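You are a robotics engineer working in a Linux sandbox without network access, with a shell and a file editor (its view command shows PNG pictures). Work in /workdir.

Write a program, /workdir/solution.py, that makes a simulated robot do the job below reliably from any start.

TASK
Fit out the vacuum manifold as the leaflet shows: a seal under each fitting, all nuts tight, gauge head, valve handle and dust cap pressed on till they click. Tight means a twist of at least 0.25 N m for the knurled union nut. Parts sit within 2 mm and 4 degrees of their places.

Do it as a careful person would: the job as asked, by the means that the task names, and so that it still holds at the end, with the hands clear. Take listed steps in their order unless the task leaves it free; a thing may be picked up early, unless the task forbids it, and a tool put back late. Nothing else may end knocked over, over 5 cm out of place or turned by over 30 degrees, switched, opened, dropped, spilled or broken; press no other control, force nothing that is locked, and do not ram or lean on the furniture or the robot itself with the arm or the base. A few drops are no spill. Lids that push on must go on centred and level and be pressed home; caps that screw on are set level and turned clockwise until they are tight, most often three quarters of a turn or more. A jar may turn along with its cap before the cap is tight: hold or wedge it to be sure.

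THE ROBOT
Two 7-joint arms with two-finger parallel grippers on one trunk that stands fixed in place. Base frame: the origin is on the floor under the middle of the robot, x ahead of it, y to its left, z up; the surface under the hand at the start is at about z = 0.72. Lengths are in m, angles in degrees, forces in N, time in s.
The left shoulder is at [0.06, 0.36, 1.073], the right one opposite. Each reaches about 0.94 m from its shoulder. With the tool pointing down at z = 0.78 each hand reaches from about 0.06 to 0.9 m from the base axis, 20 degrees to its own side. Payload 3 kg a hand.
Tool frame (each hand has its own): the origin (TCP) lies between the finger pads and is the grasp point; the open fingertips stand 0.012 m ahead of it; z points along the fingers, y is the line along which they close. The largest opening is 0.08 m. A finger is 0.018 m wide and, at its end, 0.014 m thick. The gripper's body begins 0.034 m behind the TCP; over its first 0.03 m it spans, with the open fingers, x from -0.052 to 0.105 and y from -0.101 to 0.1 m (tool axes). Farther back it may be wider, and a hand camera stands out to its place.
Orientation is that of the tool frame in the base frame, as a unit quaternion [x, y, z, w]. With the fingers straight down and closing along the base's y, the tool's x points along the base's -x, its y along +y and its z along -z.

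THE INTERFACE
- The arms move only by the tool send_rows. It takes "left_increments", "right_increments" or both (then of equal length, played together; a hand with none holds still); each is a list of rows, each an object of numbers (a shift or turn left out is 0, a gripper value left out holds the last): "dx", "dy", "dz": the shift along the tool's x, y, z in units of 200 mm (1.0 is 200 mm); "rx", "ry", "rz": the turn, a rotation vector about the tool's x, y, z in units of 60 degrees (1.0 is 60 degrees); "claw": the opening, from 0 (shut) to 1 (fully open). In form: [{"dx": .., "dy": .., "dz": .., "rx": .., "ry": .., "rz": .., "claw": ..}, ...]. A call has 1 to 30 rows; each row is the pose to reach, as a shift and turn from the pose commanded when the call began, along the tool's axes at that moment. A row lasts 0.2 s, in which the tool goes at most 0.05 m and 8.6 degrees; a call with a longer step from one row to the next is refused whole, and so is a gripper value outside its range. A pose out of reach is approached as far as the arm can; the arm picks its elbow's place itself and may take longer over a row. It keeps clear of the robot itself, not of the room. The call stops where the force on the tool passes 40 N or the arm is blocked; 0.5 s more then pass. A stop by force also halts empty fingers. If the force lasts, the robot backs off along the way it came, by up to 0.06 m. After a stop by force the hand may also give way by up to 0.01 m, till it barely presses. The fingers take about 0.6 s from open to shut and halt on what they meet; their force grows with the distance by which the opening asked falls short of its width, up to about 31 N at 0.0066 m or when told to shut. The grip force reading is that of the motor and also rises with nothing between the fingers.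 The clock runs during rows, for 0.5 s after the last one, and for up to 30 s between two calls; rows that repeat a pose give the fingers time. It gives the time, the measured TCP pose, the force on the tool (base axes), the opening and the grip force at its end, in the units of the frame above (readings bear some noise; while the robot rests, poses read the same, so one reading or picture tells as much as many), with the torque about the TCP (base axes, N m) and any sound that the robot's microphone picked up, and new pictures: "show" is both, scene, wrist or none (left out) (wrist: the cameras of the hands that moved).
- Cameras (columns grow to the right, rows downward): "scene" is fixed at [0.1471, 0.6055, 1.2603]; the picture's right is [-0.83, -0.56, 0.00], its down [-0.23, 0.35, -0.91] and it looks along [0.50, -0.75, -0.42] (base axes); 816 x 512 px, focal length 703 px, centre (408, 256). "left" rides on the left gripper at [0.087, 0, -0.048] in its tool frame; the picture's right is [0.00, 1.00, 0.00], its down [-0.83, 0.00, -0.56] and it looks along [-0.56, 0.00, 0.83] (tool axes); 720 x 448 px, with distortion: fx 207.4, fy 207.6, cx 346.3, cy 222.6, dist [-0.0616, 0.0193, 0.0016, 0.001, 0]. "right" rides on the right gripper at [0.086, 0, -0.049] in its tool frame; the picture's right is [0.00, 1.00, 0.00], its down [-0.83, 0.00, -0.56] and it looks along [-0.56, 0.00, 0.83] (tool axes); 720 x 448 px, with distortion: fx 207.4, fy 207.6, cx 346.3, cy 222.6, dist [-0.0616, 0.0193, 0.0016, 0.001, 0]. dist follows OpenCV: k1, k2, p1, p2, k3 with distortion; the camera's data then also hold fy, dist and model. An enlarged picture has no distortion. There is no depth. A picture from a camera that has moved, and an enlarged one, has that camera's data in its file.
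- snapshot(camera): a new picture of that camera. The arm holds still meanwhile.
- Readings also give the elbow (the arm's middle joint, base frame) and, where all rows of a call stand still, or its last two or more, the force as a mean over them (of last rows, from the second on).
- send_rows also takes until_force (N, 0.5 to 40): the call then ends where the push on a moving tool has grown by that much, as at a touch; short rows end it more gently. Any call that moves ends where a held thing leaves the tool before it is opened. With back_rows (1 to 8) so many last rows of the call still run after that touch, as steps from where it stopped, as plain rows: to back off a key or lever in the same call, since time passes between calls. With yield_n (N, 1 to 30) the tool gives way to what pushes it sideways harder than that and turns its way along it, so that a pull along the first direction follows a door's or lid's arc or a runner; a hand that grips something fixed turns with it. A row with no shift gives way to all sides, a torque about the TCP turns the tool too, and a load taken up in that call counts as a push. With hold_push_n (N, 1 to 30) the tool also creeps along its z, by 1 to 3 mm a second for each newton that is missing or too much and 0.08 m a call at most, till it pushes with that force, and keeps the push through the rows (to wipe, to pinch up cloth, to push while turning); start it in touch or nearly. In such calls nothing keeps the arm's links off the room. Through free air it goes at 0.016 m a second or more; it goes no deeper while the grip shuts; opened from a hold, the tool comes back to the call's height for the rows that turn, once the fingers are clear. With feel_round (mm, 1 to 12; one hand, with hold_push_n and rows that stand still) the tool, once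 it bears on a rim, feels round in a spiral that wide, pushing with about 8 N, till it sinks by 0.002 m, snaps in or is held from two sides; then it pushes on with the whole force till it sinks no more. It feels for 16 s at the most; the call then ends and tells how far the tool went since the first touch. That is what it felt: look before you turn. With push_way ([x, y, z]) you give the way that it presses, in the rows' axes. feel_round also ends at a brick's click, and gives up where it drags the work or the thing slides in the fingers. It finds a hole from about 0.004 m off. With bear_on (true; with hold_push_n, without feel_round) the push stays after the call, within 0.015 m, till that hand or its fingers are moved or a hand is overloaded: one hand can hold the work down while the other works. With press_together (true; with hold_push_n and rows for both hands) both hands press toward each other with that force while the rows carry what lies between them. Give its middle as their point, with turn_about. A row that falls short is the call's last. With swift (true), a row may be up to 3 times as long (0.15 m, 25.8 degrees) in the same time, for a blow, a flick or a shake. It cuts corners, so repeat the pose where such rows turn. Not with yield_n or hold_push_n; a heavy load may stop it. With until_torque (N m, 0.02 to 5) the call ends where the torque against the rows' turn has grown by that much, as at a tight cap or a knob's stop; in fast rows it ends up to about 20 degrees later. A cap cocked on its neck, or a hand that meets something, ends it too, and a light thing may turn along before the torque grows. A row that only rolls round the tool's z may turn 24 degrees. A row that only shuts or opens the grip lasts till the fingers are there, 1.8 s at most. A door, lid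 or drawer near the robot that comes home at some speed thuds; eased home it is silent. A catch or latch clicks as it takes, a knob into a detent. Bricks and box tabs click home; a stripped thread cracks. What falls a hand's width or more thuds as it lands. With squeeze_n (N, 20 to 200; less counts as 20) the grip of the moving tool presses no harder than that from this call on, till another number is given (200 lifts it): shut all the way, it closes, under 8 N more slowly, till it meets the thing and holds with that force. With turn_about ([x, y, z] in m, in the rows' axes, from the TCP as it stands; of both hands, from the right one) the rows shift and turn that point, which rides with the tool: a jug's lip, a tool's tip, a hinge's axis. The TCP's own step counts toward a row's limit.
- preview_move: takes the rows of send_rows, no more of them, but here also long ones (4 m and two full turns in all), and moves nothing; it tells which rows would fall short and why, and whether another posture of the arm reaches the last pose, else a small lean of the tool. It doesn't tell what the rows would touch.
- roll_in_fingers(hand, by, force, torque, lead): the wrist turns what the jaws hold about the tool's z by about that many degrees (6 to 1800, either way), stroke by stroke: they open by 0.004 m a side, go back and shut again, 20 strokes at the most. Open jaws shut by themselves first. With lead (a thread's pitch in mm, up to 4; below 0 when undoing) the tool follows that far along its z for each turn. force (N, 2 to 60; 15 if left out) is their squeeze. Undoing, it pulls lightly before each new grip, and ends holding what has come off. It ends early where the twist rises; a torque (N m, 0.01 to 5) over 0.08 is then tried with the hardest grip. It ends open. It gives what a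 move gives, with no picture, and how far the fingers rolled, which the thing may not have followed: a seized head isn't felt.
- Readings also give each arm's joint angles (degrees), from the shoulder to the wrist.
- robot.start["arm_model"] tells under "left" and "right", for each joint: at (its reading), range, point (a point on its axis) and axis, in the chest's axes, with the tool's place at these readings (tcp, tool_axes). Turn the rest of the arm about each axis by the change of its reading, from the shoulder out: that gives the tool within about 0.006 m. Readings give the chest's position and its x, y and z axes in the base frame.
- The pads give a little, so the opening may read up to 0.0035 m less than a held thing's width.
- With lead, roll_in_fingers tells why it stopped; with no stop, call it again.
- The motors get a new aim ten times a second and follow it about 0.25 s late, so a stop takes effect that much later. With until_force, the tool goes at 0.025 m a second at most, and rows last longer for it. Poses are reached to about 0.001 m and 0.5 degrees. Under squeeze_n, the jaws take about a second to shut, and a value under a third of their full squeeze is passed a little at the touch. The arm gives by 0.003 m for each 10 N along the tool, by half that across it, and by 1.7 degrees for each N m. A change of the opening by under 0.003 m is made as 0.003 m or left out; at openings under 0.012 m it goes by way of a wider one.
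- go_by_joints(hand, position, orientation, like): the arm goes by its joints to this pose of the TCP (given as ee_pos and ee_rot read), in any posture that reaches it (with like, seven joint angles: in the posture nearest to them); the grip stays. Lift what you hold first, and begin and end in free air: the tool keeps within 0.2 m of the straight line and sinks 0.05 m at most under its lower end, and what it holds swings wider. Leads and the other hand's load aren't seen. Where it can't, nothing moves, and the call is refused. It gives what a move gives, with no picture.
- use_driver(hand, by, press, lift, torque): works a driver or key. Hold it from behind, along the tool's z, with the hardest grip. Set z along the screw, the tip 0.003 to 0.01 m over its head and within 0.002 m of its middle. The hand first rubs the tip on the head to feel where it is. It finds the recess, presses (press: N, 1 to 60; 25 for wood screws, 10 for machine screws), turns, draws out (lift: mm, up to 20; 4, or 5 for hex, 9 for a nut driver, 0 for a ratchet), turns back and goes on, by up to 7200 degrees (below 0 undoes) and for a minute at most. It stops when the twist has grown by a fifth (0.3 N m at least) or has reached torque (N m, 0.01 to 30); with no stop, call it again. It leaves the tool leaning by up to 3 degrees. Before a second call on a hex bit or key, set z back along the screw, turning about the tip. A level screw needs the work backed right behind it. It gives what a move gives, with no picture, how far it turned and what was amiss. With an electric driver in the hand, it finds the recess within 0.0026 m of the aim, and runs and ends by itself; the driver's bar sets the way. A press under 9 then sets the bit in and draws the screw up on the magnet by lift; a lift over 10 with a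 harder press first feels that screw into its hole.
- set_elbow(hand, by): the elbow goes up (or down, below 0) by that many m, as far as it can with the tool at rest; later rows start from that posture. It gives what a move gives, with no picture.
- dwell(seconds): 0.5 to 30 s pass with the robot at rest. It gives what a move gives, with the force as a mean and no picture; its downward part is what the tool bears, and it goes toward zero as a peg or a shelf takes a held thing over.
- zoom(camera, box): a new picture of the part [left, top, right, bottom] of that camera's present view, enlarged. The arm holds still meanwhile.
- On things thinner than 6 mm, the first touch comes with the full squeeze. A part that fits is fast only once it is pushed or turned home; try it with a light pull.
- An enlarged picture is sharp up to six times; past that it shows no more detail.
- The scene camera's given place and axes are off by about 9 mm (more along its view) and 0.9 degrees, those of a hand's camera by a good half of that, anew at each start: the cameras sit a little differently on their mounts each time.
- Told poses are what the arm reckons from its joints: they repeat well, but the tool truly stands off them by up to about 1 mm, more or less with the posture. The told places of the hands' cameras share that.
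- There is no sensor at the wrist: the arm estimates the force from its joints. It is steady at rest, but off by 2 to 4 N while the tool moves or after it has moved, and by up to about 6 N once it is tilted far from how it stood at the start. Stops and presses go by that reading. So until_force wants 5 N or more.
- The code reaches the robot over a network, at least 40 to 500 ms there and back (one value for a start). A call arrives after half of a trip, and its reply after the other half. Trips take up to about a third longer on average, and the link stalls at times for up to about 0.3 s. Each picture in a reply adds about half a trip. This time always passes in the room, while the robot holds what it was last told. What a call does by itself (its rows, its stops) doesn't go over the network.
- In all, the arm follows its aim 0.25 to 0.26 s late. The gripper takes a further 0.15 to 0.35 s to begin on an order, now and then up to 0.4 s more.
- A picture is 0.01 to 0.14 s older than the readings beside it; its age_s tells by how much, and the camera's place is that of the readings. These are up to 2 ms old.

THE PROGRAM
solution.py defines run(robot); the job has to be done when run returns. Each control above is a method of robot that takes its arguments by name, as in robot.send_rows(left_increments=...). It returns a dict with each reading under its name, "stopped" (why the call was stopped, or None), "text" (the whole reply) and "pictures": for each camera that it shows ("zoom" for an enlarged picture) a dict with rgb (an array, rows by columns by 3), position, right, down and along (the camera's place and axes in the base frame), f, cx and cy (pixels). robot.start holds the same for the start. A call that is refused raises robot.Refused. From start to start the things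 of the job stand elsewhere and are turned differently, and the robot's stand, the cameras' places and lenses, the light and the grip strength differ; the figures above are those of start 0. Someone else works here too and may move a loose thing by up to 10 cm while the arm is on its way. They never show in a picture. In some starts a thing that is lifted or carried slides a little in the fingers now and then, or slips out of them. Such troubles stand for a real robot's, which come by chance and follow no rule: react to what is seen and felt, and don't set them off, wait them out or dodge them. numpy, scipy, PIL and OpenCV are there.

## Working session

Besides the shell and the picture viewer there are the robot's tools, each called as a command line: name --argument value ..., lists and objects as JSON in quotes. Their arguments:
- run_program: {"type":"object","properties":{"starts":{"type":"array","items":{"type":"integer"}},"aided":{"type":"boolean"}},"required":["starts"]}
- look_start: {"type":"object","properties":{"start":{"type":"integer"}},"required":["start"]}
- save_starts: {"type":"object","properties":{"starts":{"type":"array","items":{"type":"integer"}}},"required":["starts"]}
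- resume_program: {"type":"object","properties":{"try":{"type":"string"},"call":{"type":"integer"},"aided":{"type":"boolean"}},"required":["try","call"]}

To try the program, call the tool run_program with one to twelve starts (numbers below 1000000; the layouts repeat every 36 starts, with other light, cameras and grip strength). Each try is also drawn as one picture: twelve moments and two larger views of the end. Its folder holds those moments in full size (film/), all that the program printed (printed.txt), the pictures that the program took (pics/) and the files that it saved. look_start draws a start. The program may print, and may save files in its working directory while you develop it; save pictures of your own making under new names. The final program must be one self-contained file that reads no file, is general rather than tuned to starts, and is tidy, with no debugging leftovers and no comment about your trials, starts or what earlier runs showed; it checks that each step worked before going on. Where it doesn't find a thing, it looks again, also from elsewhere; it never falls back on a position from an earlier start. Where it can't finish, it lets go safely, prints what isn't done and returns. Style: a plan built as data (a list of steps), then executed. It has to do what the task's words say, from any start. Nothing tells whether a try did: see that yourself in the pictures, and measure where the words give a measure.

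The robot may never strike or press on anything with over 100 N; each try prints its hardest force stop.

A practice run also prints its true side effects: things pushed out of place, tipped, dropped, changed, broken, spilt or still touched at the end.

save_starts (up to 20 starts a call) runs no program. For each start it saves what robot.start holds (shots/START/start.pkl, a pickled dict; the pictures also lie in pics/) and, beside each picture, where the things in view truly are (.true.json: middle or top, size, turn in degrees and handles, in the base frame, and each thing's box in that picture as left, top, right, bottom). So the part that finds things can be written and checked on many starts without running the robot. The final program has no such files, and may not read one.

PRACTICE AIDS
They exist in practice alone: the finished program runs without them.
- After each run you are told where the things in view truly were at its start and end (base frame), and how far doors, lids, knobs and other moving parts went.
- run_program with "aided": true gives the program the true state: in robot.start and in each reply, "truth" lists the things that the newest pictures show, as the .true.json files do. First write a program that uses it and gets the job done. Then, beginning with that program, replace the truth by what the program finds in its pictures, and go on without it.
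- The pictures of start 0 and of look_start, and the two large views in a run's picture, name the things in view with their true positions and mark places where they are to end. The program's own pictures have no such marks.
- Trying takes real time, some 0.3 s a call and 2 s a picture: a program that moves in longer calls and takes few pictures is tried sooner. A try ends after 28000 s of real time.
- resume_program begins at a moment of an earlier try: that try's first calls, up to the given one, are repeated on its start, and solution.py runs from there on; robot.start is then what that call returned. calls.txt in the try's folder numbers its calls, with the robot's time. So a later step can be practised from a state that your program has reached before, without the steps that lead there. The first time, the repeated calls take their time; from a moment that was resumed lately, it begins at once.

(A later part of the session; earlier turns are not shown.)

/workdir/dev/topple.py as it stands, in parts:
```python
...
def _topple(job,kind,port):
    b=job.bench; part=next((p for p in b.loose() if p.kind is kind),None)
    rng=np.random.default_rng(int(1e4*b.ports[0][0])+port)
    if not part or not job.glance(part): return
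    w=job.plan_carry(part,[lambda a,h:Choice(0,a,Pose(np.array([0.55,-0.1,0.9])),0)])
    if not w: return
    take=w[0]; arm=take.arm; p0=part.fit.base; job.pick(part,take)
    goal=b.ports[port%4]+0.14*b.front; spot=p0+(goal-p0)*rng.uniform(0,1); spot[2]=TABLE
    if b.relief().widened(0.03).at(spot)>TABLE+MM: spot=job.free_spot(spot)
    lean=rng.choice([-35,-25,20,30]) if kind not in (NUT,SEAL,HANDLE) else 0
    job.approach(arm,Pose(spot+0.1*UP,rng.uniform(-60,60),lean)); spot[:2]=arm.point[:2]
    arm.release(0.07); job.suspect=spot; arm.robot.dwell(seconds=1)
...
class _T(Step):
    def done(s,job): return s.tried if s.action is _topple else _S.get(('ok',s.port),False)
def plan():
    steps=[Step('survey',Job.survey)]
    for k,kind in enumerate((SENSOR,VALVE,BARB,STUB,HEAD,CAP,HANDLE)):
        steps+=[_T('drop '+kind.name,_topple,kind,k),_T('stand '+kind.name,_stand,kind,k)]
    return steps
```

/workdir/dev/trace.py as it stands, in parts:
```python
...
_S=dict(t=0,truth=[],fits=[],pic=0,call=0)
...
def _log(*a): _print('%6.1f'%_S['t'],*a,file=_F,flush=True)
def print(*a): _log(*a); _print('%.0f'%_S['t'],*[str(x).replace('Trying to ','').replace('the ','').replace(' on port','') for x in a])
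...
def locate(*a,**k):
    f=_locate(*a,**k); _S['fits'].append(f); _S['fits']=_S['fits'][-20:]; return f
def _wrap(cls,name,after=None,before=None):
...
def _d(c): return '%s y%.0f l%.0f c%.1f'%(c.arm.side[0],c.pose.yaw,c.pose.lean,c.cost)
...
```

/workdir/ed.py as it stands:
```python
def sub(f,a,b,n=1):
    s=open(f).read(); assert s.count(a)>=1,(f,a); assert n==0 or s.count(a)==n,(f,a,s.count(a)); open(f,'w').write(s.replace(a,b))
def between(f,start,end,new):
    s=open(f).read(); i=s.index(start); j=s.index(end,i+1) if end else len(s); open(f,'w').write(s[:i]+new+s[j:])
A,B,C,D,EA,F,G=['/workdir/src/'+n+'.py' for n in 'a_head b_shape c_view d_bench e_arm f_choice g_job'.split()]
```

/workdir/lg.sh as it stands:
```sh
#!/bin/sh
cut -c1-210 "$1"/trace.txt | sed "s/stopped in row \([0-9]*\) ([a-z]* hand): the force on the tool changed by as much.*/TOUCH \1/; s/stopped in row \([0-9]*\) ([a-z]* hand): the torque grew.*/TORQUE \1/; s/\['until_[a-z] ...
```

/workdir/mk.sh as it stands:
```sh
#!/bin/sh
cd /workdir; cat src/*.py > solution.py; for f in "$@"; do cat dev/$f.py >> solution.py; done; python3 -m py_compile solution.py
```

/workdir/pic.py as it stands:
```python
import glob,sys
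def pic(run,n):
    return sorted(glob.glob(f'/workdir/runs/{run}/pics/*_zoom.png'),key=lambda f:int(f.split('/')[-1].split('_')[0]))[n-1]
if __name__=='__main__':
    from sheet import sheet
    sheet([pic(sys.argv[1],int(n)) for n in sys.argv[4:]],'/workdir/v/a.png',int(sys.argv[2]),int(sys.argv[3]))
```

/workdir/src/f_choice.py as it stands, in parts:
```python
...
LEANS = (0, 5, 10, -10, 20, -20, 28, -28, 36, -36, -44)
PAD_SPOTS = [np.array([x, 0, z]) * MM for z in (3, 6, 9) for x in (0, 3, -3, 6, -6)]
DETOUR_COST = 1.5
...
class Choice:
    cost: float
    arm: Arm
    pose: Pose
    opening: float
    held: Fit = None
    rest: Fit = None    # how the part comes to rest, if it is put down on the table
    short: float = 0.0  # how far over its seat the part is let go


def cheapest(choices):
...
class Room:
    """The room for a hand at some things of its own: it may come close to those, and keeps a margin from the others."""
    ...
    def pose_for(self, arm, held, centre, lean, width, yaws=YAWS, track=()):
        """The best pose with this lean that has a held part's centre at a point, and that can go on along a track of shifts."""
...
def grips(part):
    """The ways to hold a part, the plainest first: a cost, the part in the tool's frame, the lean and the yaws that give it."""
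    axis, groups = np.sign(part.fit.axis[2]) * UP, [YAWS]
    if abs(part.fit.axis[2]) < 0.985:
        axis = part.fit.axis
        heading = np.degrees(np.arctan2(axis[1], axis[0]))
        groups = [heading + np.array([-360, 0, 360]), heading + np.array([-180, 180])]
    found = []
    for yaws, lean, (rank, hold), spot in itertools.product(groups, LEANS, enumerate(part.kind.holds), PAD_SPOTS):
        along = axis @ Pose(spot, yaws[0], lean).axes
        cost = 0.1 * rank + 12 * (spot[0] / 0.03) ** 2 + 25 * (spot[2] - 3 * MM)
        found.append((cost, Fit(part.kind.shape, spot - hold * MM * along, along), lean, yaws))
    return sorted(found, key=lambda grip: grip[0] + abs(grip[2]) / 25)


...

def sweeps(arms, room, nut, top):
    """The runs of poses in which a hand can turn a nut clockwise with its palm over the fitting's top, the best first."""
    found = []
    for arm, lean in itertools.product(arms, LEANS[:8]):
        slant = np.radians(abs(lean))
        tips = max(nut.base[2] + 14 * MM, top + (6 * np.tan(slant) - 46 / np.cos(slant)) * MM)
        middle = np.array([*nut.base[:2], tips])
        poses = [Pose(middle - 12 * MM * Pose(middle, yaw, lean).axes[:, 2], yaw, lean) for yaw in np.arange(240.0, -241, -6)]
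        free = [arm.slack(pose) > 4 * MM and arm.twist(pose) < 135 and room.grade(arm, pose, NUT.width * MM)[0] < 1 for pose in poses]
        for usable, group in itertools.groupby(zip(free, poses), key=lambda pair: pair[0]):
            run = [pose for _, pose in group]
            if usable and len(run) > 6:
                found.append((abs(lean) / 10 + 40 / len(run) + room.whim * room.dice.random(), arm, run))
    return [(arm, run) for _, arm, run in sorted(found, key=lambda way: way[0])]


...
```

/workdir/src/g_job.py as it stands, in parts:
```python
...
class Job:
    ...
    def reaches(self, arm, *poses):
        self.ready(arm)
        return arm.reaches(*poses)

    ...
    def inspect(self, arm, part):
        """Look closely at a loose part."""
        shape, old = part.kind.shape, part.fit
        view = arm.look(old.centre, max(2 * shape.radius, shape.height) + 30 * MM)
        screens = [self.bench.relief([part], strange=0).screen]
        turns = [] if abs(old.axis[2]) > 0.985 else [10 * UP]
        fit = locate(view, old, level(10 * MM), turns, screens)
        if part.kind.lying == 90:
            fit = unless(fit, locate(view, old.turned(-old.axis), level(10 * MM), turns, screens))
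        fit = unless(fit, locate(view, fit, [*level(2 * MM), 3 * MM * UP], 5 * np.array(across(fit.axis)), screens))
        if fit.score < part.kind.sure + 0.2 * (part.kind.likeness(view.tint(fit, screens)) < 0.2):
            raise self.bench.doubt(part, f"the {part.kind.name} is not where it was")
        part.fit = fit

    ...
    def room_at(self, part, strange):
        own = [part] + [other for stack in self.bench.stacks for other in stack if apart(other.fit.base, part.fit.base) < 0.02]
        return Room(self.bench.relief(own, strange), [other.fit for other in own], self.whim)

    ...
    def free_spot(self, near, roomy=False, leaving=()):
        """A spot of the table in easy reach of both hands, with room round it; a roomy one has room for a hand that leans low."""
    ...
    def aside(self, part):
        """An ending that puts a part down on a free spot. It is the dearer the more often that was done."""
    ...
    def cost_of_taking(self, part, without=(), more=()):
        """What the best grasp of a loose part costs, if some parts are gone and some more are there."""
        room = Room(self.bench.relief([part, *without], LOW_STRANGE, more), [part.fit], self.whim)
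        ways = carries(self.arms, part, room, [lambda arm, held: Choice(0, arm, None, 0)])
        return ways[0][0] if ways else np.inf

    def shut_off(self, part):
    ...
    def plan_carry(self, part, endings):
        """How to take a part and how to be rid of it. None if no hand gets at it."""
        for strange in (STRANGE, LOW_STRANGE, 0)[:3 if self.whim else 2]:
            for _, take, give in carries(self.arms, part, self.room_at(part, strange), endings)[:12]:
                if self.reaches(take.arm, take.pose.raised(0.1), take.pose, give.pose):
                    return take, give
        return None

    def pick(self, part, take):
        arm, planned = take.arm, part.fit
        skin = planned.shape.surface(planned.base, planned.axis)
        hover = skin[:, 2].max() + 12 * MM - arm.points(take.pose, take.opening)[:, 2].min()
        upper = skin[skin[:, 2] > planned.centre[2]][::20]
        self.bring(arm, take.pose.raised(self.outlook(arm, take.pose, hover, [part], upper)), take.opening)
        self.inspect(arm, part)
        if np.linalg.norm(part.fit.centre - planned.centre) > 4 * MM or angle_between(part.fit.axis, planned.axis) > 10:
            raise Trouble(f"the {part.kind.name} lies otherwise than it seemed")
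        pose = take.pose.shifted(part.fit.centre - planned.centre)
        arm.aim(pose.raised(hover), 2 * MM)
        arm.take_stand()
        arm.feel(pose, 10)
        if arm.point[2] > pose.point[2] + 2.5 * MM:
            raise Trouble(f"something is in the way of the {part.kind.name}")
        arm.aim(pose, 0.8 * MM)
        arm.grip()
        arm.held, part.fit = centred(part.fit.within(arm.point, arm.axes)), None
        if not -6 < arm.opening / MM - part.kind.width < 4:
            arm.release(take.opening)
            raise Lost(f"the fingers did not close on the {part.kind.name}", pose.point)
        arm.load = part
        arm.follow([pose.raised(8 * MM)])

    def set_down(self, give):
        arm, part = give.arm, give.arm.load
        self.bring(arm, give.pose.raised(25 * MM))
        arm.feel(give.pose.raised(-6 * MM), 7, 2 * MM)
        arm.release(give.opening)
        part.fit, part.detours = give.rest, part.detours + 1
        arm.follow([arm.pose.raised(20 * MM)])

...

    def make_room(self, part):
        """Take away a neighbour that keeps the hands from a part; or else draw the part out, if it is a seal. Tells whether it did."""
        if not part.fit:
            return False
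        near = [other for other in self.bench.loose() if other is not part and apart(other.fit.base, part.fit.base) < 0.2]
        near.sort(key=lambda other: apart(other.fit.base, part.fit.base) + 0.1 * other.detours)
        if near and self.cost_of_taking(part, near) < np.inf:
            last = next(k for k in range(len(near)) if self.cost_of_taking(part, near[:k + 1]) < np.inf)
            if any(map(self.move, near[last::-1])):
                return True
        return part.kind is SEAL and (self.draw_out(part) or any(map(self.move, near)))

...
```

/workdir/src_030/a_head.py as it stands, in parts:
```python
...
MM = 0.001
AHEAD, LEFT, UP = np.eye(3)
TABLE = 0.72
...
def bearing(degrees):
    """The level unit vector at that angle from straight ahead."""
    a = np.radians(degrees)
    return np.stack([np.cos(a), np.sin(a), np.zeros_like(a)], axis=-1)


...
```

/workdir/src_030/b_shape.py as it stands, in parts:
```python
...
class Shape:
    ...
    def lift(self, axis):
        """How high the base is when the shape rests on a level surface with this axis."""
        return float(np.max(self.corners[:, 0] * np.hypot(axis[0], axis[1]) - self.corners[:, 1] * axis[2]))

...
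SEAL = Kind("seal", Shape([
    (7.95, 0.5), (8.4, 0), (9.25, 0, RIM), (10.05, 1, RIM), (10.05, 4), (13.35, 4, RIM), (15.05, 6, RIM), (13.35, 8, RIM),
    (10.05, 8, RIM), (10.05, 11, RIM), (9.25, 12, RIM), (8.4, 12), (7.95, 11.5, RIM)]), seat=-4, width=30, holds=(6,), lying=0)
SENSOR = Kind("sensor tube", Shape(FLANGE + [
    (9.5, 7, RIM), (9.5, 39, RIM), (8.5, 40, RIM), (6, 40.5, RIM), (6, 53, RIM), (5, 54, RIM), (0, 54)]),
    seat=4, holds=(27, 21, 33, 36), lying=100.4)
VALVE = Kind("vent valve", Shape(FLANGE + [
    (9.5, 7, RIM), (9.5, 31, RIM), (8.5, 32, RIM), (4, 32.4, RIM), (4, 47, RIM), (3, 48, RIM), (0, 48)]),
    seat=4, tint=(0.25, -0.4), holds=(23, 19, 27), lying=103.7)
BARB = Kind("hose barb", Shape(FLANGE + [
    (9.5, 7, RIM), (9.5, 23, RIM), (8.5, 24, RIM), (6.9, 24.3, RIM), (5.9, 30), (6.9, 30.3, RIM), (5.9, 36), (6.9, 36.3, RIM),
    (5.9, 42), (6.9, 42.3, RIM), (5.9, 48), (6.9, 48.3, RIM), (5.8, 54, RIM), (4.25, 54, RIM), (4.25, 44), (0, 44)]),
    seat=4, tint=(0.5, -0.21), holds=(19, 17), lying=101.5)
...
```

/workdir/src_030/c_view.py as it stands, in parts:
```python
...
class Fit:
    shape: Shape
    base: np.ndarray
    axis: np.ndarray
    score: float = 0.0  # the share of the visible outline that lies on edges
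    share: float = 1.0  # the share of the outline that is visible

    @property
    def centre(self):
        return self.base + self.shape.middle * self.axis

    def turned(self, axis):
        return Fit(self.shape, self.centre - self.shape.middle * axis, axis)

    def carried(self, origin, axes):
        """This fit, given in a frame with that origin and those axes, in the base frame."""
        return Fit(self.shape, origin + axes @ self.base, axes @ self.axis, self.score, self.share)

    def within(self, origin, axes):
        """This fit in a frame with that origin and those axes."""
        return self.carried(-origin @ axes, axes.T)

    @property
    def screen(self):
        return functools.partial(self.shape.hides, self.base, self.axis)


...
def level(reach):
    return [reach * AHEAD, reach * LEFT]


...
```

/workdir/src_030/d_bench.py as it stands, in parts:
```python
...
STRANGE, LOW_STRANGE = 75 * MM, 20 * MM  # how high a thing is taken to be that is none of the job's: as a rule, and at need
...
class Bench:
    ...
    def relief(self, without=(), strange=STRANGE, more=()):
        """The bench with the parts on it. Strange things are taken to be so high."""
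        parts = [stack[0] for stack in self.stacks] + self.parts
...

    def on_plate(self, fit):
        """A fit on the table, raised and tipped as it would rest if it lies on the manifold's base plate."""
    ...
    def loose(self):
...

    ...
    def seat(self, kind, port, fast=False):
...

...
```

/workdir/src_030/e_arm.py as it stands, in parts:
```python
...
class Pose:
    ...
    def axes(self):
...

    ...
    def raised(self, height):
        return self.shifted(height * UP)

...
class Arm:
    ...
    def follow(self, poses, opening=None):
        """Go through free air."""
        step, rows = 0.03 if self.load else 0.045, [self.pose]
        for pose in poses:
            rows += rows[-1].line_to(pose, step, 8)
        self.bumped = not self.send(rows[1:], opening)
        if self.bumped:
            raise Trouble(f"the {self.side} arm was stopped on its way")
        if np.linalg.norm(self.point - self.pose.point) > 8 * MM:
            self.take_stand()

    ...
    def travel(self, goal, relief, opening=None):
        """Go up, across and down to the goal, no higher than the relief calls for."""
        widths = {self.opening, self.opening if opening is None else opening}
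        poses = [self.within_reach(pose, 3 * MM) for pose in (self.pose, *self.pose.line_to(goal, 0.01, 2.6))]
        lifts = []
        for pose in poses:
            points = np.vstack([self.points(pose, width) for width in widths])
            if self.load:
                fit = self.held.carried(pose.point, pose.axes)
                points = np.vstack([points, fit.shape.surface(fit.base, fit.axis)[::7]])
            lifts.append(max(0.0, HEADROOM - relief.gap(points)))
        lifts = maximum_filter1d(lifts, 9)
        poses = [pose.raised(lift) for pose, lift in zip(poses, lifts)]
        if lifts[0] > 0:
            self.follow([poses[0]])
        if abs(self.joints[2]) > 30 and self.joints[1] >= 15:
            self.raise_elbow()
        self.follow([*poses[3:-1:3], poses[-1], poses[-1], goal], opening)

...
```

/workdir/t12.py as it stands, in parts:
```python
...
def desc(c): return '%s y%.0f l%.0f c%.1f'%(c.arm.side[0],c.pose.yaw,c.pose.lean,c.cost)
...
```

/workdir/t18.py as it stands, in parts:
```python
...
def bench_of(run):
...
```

```bash
cd /workdir && cat > e1.py <<'E'
from ed import *
sub(EA,'''        """Go through free air."""
        step, rows = 0.03 if self.load else 0.045, [self.pose]
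        for pose in poses:
''','''        """Go through free air, and come to rest."""
        step, rows = 0.03 if self.load else 0.045, [self.pose]
        for pose in (*poses, poses[-1]):
''')
sub(EA,'poses[-1], poses[-1], goal], opening)','poses[-1], poses[-1], goal, goal], opening)')
sub(G,'''        turns = [] if abs(old.axis[2]) > 0.985 else [10 * UP]
        fit = locate(view, old, level(10 * MM), turns, screens)
''','''        ways, turns = [*level(10 * MM), 2.5 * MM * UP], [10 * UP] if old.leans else []
        fit = locate(view, old, ways, turns, screens)
''')
sub(G,'locate(view, old.turned(-old.axis), level(10 * MM), turns, screens)','locate(view, old.turned(-old.axis), ways, turns, screens)')
sub(C,'''    def turned(self, axis):''','''    @property
    def leans(self):
        """Whether it stands on neither of its ends."""
        return abs(self.axis[2]) < 0.985

    def turned(self, axis):''')
sub(F,'if abs(part.fit.axis[2]) < 0.985:','if part.fit.leans:')
sub(F,'''def sweeps(''','''def clutches(arms, part, room):
    """Poses that have the fingers round a fallen part whichever way it lies in them, the best first; and the width that each spans."""
    found = []
    for arm, lean, spot, width in itertools.product(arms if part.fit.leans else (), LEANS, PAD_SPOTS[::5], (0.04, 0.055, 0.07)):
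        held = Fit(part.kind.shape, spot - part.kind.shape.middle * UP, UP)
        take = room.pose_for(arm, held, part.fit.centre, lean, width)
        if take:
            found.append(replace(take, cost=take.cost + 8 * DETOUR_COST + 30 * width + 25 * spot[2], square=False))
    return sorted(found, key=lambda take: take.cost)


def sweeps(''')
sub(F,'the best first; and the width that each spans."""','the best first."""')
sub(F,'''    short: float = 0.0  # how far over its seat the part is let go
''','''    short: float = 0.0  # how far over its seat the part is let go
    square: bool = True  # whether the fingers close square to the part's axis
''')
sub(F,'''    rest: Fit = None    # how the part comes to rest, if it is put down on the table
    short: float = 0.0  # how''','''    rest: Fit = None     # how the part comes to rest, if it is put down on the table
    short: float = 0.0   # how''')
sub(G,'''        return ways[0][0] if ways else np.inf
''','''        return ways[0][0] if ways else min((take.cost for take in clutches(self.arms, part, room)), default=np.inf)
''')
sub(G,'if not -6 < arm.opening / MM - part.kind.width < 4:','if take.square and not -6 < arm.opening / MM - part.kind.width < 4:')
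sub(G,'''    def make_room(self, part):
        """Take away a neighbour that keeps the hands from a part; or else draw the part out, if it is a seal. Tells whether it did."""
        if not part.fit:
            return False
''','''    def fish_out(self, part):
        """Take a fallen part any way that the fingers fit round it, and lay it on a free spot. Tells whether a hand got at it."""
        spot, room = self.free_spot(part.fit.base, True, [part]), Room(self.bench.relief([part]), whim=self.whim)
        for take in clutches(self.arms, part, self.room_at(part, LOW_STRANGE))[:12]:
            give = room.pose_for(take.arm, take.held, np.array([*spot[:2], part.fit.centre[2]]), take.pose.lean, take.opening - 10 * MM)
            if give and self.reaches(take.arm, take.pose.raised(0.1), take.pose, give.pose):
                self.pick(part, take)
                self.suspect = spot
                self.set_down(give)
                return True
        return False

    def make_room(self, part):
        """Get a part out of a tight place, or take away a neighbour that keeps the hands from it. Tells whether anything was done."""
        if not part.fit:
            return False
        if self.fish_out(part):
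            return True
''')
E
python3 e1.py; awk 'length > 140 {print FILENAME": "FNR}' src/*.py; ./mk.sh
sed -e 's/goal=b.ports\[port%4\]+0.14\*b.front; spot=p0+(goal-p0)\*rng.uniform(0,1); spot\[2\]=TABLE/c=[b.ports[0]-t*b.along+rng.uniform(0.06,0.1)*b.front for t in rng.uniform(0,0.234,30)]; w=Relief(fits=[p.fit for p in b.loose()]).widened(0.03); spot=next((s for s in c if w.at(s)<TABLE+MM),c[0]); spot[2]=TABLE/' -e '/free_spot(spot)/d' -e 's/rng.uniform(-60,60),lean/rng.choice([-1,1])*rng.uniform(50,100),lean/' -e 's/spot+0.1\*UP/spot+0.105*UP/' -e 's/(SENSOR,VALVE,BARB,STUB,HEAD,CAP,HANDLE)/(SENSOR,VALVE,BARB,STUB,CAP,HEAD)/' -e 's/\[-35,-25,20,30\]/[-30,-35]/' dev/topple.py > dev/beside.py
cat >> dev/trace.py <<'E'
_wrap(Job,'fish_out',lambda r,j,p:_S['lean'] and _log(' fished',p.kind.name,r),lambda j,p:_S.update(lean=p.fit.leans))
_wrap(Job,'pick',None,lambda j,p,t:t.square or _log('  clutch',_d(t),'open %.0f'%(t.opening/MM),'skew %.0f'%np.degrees(np.arcsin(abs(p.fit.axis@t.pose.axes[:,1])))))
E
cat > t30.py <<'E'
from t18 import *
j,ms=bench_of('032_start86'); b=j.bench
for k,port in ((SEAL,0),(SEAL,1),(SEAL,2),(SEAL,3),(SENSOR,0),(VALVE,1)):
    p=next(p for p in b.loose() if p.kind is k); p.fit=b.seat(k,port); b.stacks[port].append(p)
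part=next(p for p in b.parts if p.kind is BARB)
for front in (0.097,0.07,0.055,0.04,-0.04,-0.06):
  out=[]
  for h in (233,200,180,270,300,330,90):
    ax=np.sin(np.radians(101.5))*bearing(h)+np.cos(np.radians(101.5))*UP
    c=np.array([0.675-front,-0.17,TABLE]); part.fit=b.on_plate(Fit(BARB.shape,c+BARB.shape.lift(ax)*UP-BARB.shape.middle*ax*[1,1,0],ax))
    t=time.time(); w=j.plan_carry(part,[j.aside(part)]); cl=clutches(j.arms,part,j.room_at(part,LOW_STRANGE))
    out.append('%d:%s/%s'%(h,'sq' if w else '-',cl and desc(cl[0])+' o%.0f'%(cl[0].opening*1e3)))
  print(front,out,'%.0fs'%(time.time()-t))
E
python3 t30.py
```

```text
0.097 ['233:sq/r y10 l0 c13.8 o65', '200:sq/r y0 l0 c13.4 o50', '180:sq/r y0 l0 c13.4 o50', '270:-/r y0 l0 c14.2 o65', '300:-/l y-20 l0 c13.9 o65', '330:sq/r y-10 l0 c13.4 o50', '90:-/r y0 l0 c14.2 o65'] 2s
0.07 ['233:-/r y0 l5 c14.8 o80', '200:-/r y0 l10 c13.8 o50', '180:sq/r y0 l10 c13.8 o50', '270:-/r y0 l5 c14.4 o65', '300:-/r y0 l5 c14.9 o80', '330:sq/r y-10 l5 c14.1 o50', '90:-/r y0 l5 c14.4 o65'] 2s
0.055 ['233:-/l y-180 l0 c15.1 o80', '200:-/l y-180 l0 c14.2 o50', '180:sq/l y-180 l0 c14.2 o50', '270:-/l y-180 l0 c14.6 o65', '300:-/l y-180 l0 c15.1 o80', '330:-/r y170 l-10 c14.6 o50', '90:-/l y-180 l0 c14.6 o65'] 2s
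0.04 ['233:-/l y-180 l-10 c16.5 o76', '200:-/l y-180 l-10 c14.6 o50', '180:sq/l y-180 l-10 c14.6 o50', '270:-/l y-180 l-10 c15.0 o65', '300:-/l y-180 l-10 c16.5 o76', '330:-/l y-180 l-10 c15.0 o65', '90:-/l y-180 l-10 c15.0 o65'] 2s
-0.04 ['233:-/r y0 l-10 c16.2 o76', '200:-/r y0 l-10 c15.3 o46', '180:sq/r y0 l-10 c15.3 o46', '270:-/r y0 l-10 c15.7 o61', '300:-/r y0 l-10 c16.2 o76', '330:-/r y0 l-10 c15.3 o46', '90:-/r y0 l-10 c15.7 o61'] 2s
-0.06 ['233:-/[]', '200:-/r y0 l0 c14.9 o46', '180:-/r y0 l0 c14.9 o46', '270:-/[]', '300:-/[]', '330:-/r y0 l0 c14.9 o46', '90:-/[]'] 2s
```

```bash
cd /workdir && cat dev/beside.py | sed -n 4,16p | cut -c1-220 && ./mk.sh trace beside
```

```text
def _topple(job,kind,port):
    b=job.bench; part=next((p for p in b.loose() if p.kind is kind),None)
    rng=np.random.default_rng(int(1e4*b.ports[0][0])+port)
    if not part or not job.glance(part): return
    w=job.plan_carry(part,[lambda a,h:Choice(0,a,Pose(np.array([0.55,-0.1,0.9])),0)])
    if not w: return
    take=w[0]; arm=take.arm; p0=part.fit.base; job.pick(part,take)
    c=[b.ports[0]-t*b.along+rng.uniform(0.06,0.1)*b.front for t in rng.uniform(0,0.234,30)]; w=Relief(fits=[p.fit for p in b.loose()]).widened(0.03); spot=next((s for s in c if w.at(s)<TABLE+MM),c[0]); spot[2]=TABLE
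    lean=rng.choice([-30,-35]) if kind not in (NUT,SEAL,HANDLE) else 0
    job.approach(arm,Pose(spot+0.105*UP,rng.choice([-1,1])*rng.uniform(50,100),lean)); spot[:2]=arm.point[:2]
    arm.release(0.07); job.suspect=spot; arm.robot.dwell(seconds=1)
def _stand(job,kind,port):
    b=job.bench; _S['n',port]=_S.get(('n',port),0)+1
```

run_program --starts '[86,76,87,83]' --aided true

```text
start 86: the program ran to its end; ended at 674 s after 255 calls; force stops 0; side effects: none; picture: runs/033_start86/film.png
truly, at the start (base frame, m): centring seal middle [0.823, 0.096, 0.726], turned 150.0 degrees; sensor tube middle [0.366, 0.11, 0.747], turned -138.0 degrees; centring seal middle [0.451, -0.1, 0.726], turned -90.0 degrees; brass vent valve middle [0.557, -0.405, 0.744], turned 72.0 degrees; centring seal middle [0.627, 0.078, 0.726], turned 162.0 degrees; copper hose barb middle [0.495, 0.091, 0.747], turned -105.0 degrees; centring seal middle [0.475, 0.174, 0.726], turned -13.0 degrees; blue blanking stub middle [0.669, -0.53, 0.737], turned 27.0 degrees; knurled union nut middle [0.521, -0.125, 0.731], turned -13.0 degrees; knurled union nut middle [0.453, -0.251, 0.731], turned 133.0 degrees; knurled union nut middle [0.549, -0.018, 0.731], turned -87.0 degrees; knurled union nut middle [0.517, -0.334, 0.731], turned 143.0 degrees; green gauge head middle [0.572, -0.258, 0.742], turned -28.0 degrees; black valve handle middle [0.689, 0.123, 0.727], turned 124.0 degrees; red dust cap middle [0.831, 0.239, 0.73], turned 9.0 degrees
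truly, at the end (base frame, m): centring seal middle [0.823, 0.096, 0.726], turned 150.0 degrees; sensor tube middle [0.402, 0.001, 0.747], turned -7.0 degrees; centring seal middle [0.451, -0.1, 0.726], turned -90.0 degrees; brass vent valve middle [0.591, -0.03, 0.744], turned 20.0 degrees; centring seal middle [0.627, 0.078, 0.726], turned 162.0 degrees; copper hose barb middle [0.603, -0.242, 0.747], turned -39.0 degrees; centring seal middle [0.475, 0.174, 0.726], turned -13.0 degrees; blue blanking stub middle [0.601, -0.201, 0.737], turned 131.0 degrees; knurled union nut middle [0.521, -0.125, 0.731], turned -13.0 degrees; knurled union nut middle [0.453, -0.251, 0.731], turned 133.0 degrees; knurled union nut middle [0.547, -0.016, 0.731], turned -87.0 degrees; knurled union nut middle [0.517, -0.334, 0.731], turned 143.0 degrees; green gauge head middle [0.377, 0.111, 0.742], turned 67.0 degrees; black valve handle middle [0.689, 0.123, 0.727], turned 124.0 degrees; red dust cap middle [0.604, -0.156, 0.73], turned 176.0 degrees; black grooved roller middle [0.555, 0.47, 0.74], turned -90.0 degrees
396 stands sensor tube [0]
436 stands vent valve [0]
487 stands hose barb [0]
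522 stands blanking stub [0]
569 stands dust cap [0]
669 stands gauge head [0]
674 The manifold is fitted out.

start 76: the program ran to its end; ended at 996 s after 410 calls; force stops 0; side effects: none; picture: runs/033_start76/film.png
truly, at the start (base frame, m): centring seal middle [0.584, 0.034, 0.726], turned -148.0 degrees; sensor tube middle [0.657, 0.049, 0.747], turned 68.0 degrees; centring seal middle [0.619, -0.176, 0.726], turned -131.0 degrees; brass vent valve middle [0.523, -0.255, 0.744], turned 7.0 degrees; centring seal middle [0.68, -0.097, 0.726], turned 168.0 degrees; copper hose barb middle [0.729, 0.211, 0.747], turned -149.0 degrees; centring seal middle [0.756, 0.107, 0.726], turned -55.0 degrees; blue blanking stub middle [0.782, -0.392, 0.737], turned -148.0 degrees; knurled union nut middle [0.651, -0.018, 0.731], turned 19.0 degrees; knurled union nut middle [0.669, -0.407, 0.731], turned 178.0 degrees; knurled union nut middle [0.538, -0.052, 0.731], turned 2.0 degrees; knurled union nut middle [0.485, -0.43, 0.731], turned -143.0 degrees; green gauge head middle [0.877, -0.437, 0.742], turned 164.0 degrees; black valve handle middle [0.683, -0.247, 0.727], turned -75.0 degrees; red dust cap middle [0.576, 0.095, 0.73], turned 24.0 degrees; black grooved roller middle [0.655, 0.302, 0.74], turned -90.0 degrees
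truly, at the end (base frame, m): centring seal middle [0.584, 0.034, 0.726], turned -148.0 degrees; sensor tube middle [0.464, 0.059, 0.747], turned -115.0 degrees; centring seal middle [0.619, -0.176, 0.726], turned -131.0 degrees; brass vent valve middle [0.482, -0.204, 0.744], turned 43.0 degrees; centring seal middle [0.673, -0.095, 0.726], turned -178.0 degrees; copper hose barb middle [0.562, -0.31, 0.747], turned 19.0 degrees; centring seal middle [0.756, 0.107, 0.726], turned -55.0 degrees; blue blanking stub middle [0.459, -0.305, 0.737], turned -95.0 degrees; knurled union nut middle [0.636, 0.115, 0.731], turned 19.0 degrees; knurled union nut middle [0.669, -0.407, 0.731], turned 178.0 degrees; knurled union nut middle [0.538, -0.052, 0.731], turned 2.0 degrees; knurled union nut middle [0.485, -0.43, 0.731], turned -143.0 degrees; green gauge head middle [0.455, -0.115, 0.742], turned -48.0 degrees; black valve handle middle [0.682, -0.279, 0.727], turned -92.0 degrees; red dust cap middle [0.525, 0.15, 0.73], turned -175.0 degrees; black grooved roller middle [0.655, 0.47, 0.74], turned -90.0 degrees
256 stands sensor tube [0]
377 stands vent valve [0]
475 stands hose barb [0]
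544 stands blanking stub [0]
869 stands dust cap [0]
988 stands gauge head [0]
995 The manifold is fitted out.

start 87: the program ran to its end; ended at 1037 s after 444 calls; force stops 0; side effects: none; picture: runs/033_start87/film.png
truly, at the start (base frame, m): centring seal middle [0.76, 0.115, 0.726], turned -76.0 degrees; sensor tube middle [0.788, -0.096, 0.747], turned 175.0 degrees; centring seal middle [0.588, -0.009, 0.726], turned -169.0 degrees; brass vent valve middle [0.574, -0.355, 0.744], turned 73.0 degrees; centring seal middle [0.664, 0.211, 0.726], turned 133.0 degrees; copper hose barb middle [0.445, 0.104, 0.747], turned -7.0 degrees; centring seal middle [0.555, 0.119, 0.726], turned 126.0 degrees; blue blanking stub middle [0.562, -0.434, 0.737], turned 92.0 degrees; knurled union nut middle [0.581, -0.212, 0.731], turned -78.0 degrees; knurled union nut middle [0.605, -0.534, 0.731], turned -174.0 degrees; knurled union nut middle [0.641, -0.359, 0.731], turned 40.0 degrees; knurled union nut middle [0.451, -0.286, 0.731], turned 116.0 degrees; green gauge head middle [0.655, -0.108, 0.742], turned 126.0 degrees; black valve handle middle [0.627, 0.048, 0.727], turned 113.0 degrees; red dust cap middle [0.524, -0.084, 0.73], turned 162.0 degrees; black grooved roller middle [0.605, 0.302, 0.74], turned -90.0 degrees
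truly, at the end (base frame, m): centring seal middle [0.76, 0.115, 0.726], turned -76.0 degrees; sensor tube middle [0.623, -0.145, 0.747], turned -111.0 degrees; centring seal middle [0.586, -0.009, 0.726], turned -168.0 degrees; brass vent valve middle [0.456, -0.174, 0.744], turned 177.0 degrees; centring seal middle [0.664, 0.211, 0.726], turned 133.0 degrees; copper hose barb middle [0.456, 0.024, 0.747], turned -11.0 degrees; centring seal middle [0.555, 0.119, 0.726], turned 126.0 degrees; blue blanking stub middle [0.457, -0.438, 0.737], turned 42.0 degrees; knurled union nut middle [0.581, -0.212, 0.731], turned -78.0 degrees; knurled union nut middle [0.605, -0.534, 0.731], turned -174.0 degrees; knurled union nut middle [0.641, -0.359, 0.731], turned 40.0 degrees; knurled union nut middle [0.451, -0.286, 0.731], turned 116.0 degrees; green gauge head middle [0.491, -0.074, 0.742], turned 12.0 degrees; black valve handle middle [0.627, 0.048, 0.727], turned 113.0 degrees; red dust cap middle [0.461, 0.12, 0.73], turned -62.0 degrees; black grooved roller middle [0.605, 0.47, 0.74], turned -90.0 degrees
131 stands sensor tube [0]
237 stands vent valve [0]
315 stands hose barb [0]
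381 stand blanking stub: gauge head is not where it was.
581 stand blanking stub: gauge head lies otherwise than it seemed.
709 stands blanking stub [0]
812 stands dust cap [0]
896 stand gauge head: something is in way of gauge head.
938 stand gauge head: something is in way of gauge head.
979 stand gauge head: something is in way of gauge head.
1030 stands gauge head [0]
1037 The manifold is fitted out.

start 83: the program ran to its end; ended at 1217 s after 482 calls; force stops 0; side effects: none; picture: runs/033_start83/film.png
truly, at the start (base frame, m): centring seal middle [0.859, 0.034, 0.726], turned 93.0 degrees; sensor tube middle [0.632, -0.013, 0.747], turned -133.0 degrees; centring seal middle [0.492, -0.093, 0.726], turned 163.0 degrees; brass vent valve middle [0.694, -0.504, 0.744], turned -87.0 degrees; centring seal middle [0.767, 0.137, 0.726], turned -63.0 degrees; copper hose barb middle [0.476, 0.143, 0.747], turned 85.0 degrees; centring seal middle [0.737, -0.336, 0.726], turned -23.0 degrees; blue blanking stub middle [0.555, -0.334, 0.737], turned -31.0 degrees; knurled union nut middle [0.483, -0.262, 0.731], turned 127.0 degrees; knurled union nut middle [0.425, -0.413, 0.731], turned 111.0 degrees; knurled union nut middle [0.826, -0.509, 0.731], turned -26.0 degrees; knurled union nut middle [0.532, -0.446, 0.731], turned 126.0 degrees; green gauge head middle [0.666, -0.592, 0.742], turned 56.0 degrees; black valve handle middle [0.746, -0.025, 0.727], turned -87.0 degrees; red dust cap middle [0.368, -0.028, 0.73], turned -166.0 degrees; black grooved roller middle [0.555, 0.202, 0.74], turned -90.0 degrees
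truly, at the end (base frame, m): centring seal middle [0.859, 0.034, 0.726], turned 93.0 degrees; sensor tube middle [0.404, -0.164, 0.747], turned -123.0 degrees; centring seal middle [0.492, -0.093, 0.726], turned 163.0 degrees; brass vent valve middle [0.577, -0.241, 0.744], turned 2.0 degrees; centring seal middle [0.767, 0.137, 0.726], turned -63.0 degrees; copper hose barb middle [0.449, 0.091, 0.747], turned -125.0 degrees; centring seal middle [0.737, -0.336, 0.726], turned -23.0 degrees; blue blanking stub middle [0.556, -0.266, 0.737], turned -93.0 degrees; knurled union nut middle [0.483, -0.262, 0.731], turned 127.0 degrees; knurled union nut middle [0.425, -0.413, 0.731], turned 111.0 degrees; knurled union nut middle [0.826, -0.509, 0.731], turned -26.0 degrees; knurled union nut middle [0.532, -0.446, 0.731], turned 126.0 degrees; green gauge head middle [0.396, -0.02, 0.739], turned -140.0 degrees; black valve handle middle [0.746, -0.025, 0.727], turned -87.0 degrees; red dust cap middle [0.494, -0.228, 0.73], turned -23.0 degrees; black grooved roller middle [0.555, 0.37, 0.74], turned -90.0 degrees
388 stands sensor tube [0]
422 stands vent valve [0]
516 stands hose barb [0]
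551 stands blanking stub [0]
706 stand dust cap: not found dust cap.
822 stand dust cap: not found dust cap.
822 GIVE UP dust cap
1210 GIVE UP gauge head
1217 The manifold is fitted out.
```

```bash
cd /workdir && for s in 86 76 87 83; do echo == $s; ./lg.sh runs/033_start$s | grep -A5 'clutch' | grep -v 'set_elbow\|joints\|wound\|STEP\|^--' | cut -c1-150; done | head -60
```

```text
== 86
 158.5 clutch r y20 l0 c14.2 open 65 skew 37
 165.9 inspect #23 ['0.53', '0.53'] (([579.5, -119.7, 735.8]), 100) err [0.6 -1.2 -1.1] tilt 101
 171.0 send r n1 z 734.5 yaw 20 e [-0.2 -0.3 0.6] f [-0.9 0.4 0.7] tz 0.00 w 18.0 
 180.8 send r n16 z 736.1 yaw 40 e [-0.2 -0.5 7.6] f [-0.8 1.3 0.5] tz 0.00 w 17.9 TOUCH 14
 182.3 send r n1 z 736.0 yaw 40 e [0. -0.1 -0.1] f [-1.3 0.6 -0.3] tz 0.01 w 64.4 
 183.5 fished sensor tube True
== 76
 161.8 clutch r y-30 l0 c15.5 open 61 skew 79
 168.6 inspect #23 ['0.47', '0.46'] (([682.2, -166.8, 735.9]), 100) err [-1. -0.7 -1. ] tilt 101
 173.3 send r n1 z 740.5 yaw -30 e [0.1 0.3 0.5] f [-0.4 0.8 -0.7] tz -0.07 w 54.1 
 184.6 send r n16 z 740.7 yaw 10 e [0.9 0.9 6.2] f [0.1 1.5 -0.1] tz -0.26 w 54.1 TOUCH 16
 186.0 send r n1 z 740.7 yaw 10 e [0. 0. 0.] f [0.4 1.2 0. ] tz -0.25 w 61.1 
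 187.2 fished sensor tube True
 300.9 clutch r y0 l10 c14.2 open 65 skew 57
 307.6 inspect #34 ['0.27', '0.57'] (([713.5, -105.1, 736.4]), 104) err [-1.2 -1. -0.6] tilt 104
 313.9 send r n1 z 735.8 yaw 0 e [0.5 -0.3 -0.5] f [1.1 1.4 -0.2] tz -0.28 w 38.0 
 324.1 send r n16 z 736.0 yaw -0 e [0.5 0.6 4.9] f [0.3 0.6 0.5] tz -0.29 w 38.0 TOUCH 15
 325.6 send r n1 z 736.0 yaw -0 e [0. -0.1 0. ] f [0.3 0.8 0.4] tz -0.28 w 65.0 
 326.7 fished vent valve True
 786.1 clutch r y20 l0 c13.8 open 50 skew 33
 792.3 inspect #82 ['0.76', '0.41', '0.76'] (([700. , -44.9, 729.1]), 90) err [-1.2 -0.7 -0.9] tilt 89
 796.8 send r n1 z 735.8 yaw 20 e [0.3 0. 0.7] f [-1.6 0.1 2.5] tz 0.15 w 26.1 
 807.4 send r n16 z 735.9 yaw 10 e [1.3 0.3 5.6] f [-1.3 0.6 0. ] tz -0.14 w 26.1 TOUCH 16
 808.8 send r n1 z 735.9 yaw 10 e [-0.3 0.4 0. ] f [0.8 0.8 0.2] tz -0.15 w 50.2 
 810.0 fished dust cap True
 913.0 clutch r y20 l0 c14.3 open 65 skew 84
 919.4 inspect #93 ['0.55', '0.27', '0.55'] (([684.3, -211.1, 738.1]), 90) err [-1. -1.3 -0.9] tilt 90
 924.2 send r n1 z 746.6 yaw 20 e [0.4 0.2 -0.5] f [0.8 0.5 1. ] tz 0.03 w 43.6 
 934.7 send r n16 z 747.0 yaw 0 e [0.7 0.5 5. ] f [0. 0.2 0.4] tz -0.04 w 43.6 TOUCH 16
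 936.2 send r n1 z 747.0 yaw 0 e [0. 0. 0.] f [0. 0.1 0.4] tz -0.04 w 64.7 
 937.4 fished gauge head True
== 87
 166.9 clutch r y-30 l0 c14.0 open 65 skew 74
 172.8 inspect #27 ['0.45', '0.54'] (([633.6, -204.7, 736.3]), 104) err [0.9 -0.4 -0.4] tilt 104
 177.1 send r n1 z 739.6 yaw -30 e [0.8 0.1 0. ] f [-0.3 2.8 1.1] tz 0.02 w 49.3 
 186.4 send r n16 z 739.3 yaw -0 e [0.6 0.3 5.4] f [0. 3.4 0.6] tz 0.07 w 49.3 TOUCH 16
 187.7 send r n1 z 739.4 yaw -0 e [0. -0.2 0.1] f [0.6 3.5 -0.5] tz 0.03 w 65.4 
 188.7 fished vent valve True
 637.4 clutch r y180 l0 c14.4 open 50 skew 24
 647.3 inspect #77 ['0.66', '0.68'] (([686.8, -169.3, 741.8]), 115) err [1. 0.5 -0.4] tilt 116
 653.5 send r n1 z 743.7 yaw 180 e [-0.4 -0.1 0.1] f [-0.2 0.9 1.1] tz 0.02 w 17.7 
 669.0 send r n1 z 738.3 yaw 10 e [0.6 -0.6 -0.2] f [1.5 0.8 1. ] tz 0.06 w 49.6 
 742.8 clutch r y0 l0 c13.4 open 50 skew 74
 748.6 inspect #88 ['0.54', '0.44', '0.52'] (([609.1, -25.5, 730.9]), 90) err [-0. -0.9 0.9] tilt 90
 753.4 send r n1 z 737.1 yaw 0 e [0.1 -0.4 0.2] f [1.3 3.6 0.9] tz -0.01 w 19.5 
 762.7 send r n16 z 735.6 yaw 20 e [-0.3 -0.4 5.3] f [1. 1.5 2.2] tz 0.03 w 19.5 TOUCH 16
 764.0 send r n1 z 735.6 yaw 20 e [0. 0. 0.] f [0.9 1.5 1.9] tz 0.04 w 49.6 
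 765.0 fished dust cap True
== 83
 166.0 clutch r y20 l0 c14.2 open 80 skew 69
 172.4 inspect #24 ['0.44', '0.47'] (([578.9, -247.8, 736.3]), 100) err [-0.1 1.6 -0.6] tilt 101
 178.2 send r n1 z 735.0 yaw 20 e [0.3 -0.2 0.6] f [-0.8 -0.5 1.2] tz -0.07 w 56.8 
 187.6 send r n16 z 735.1 yaw 40 e [-0.2 -0.1 6.6] f [-0.5 0.3 3.1] tz 0.02 w 56.8 TOUCH 14
 188.9 send r n1 z 735.1 yaw 40 e [0. -0.1 0. ] f [-0.8 -0.6 0.6] tz -0.05 w 79.6 
 189.9 fished sensor tube True
```

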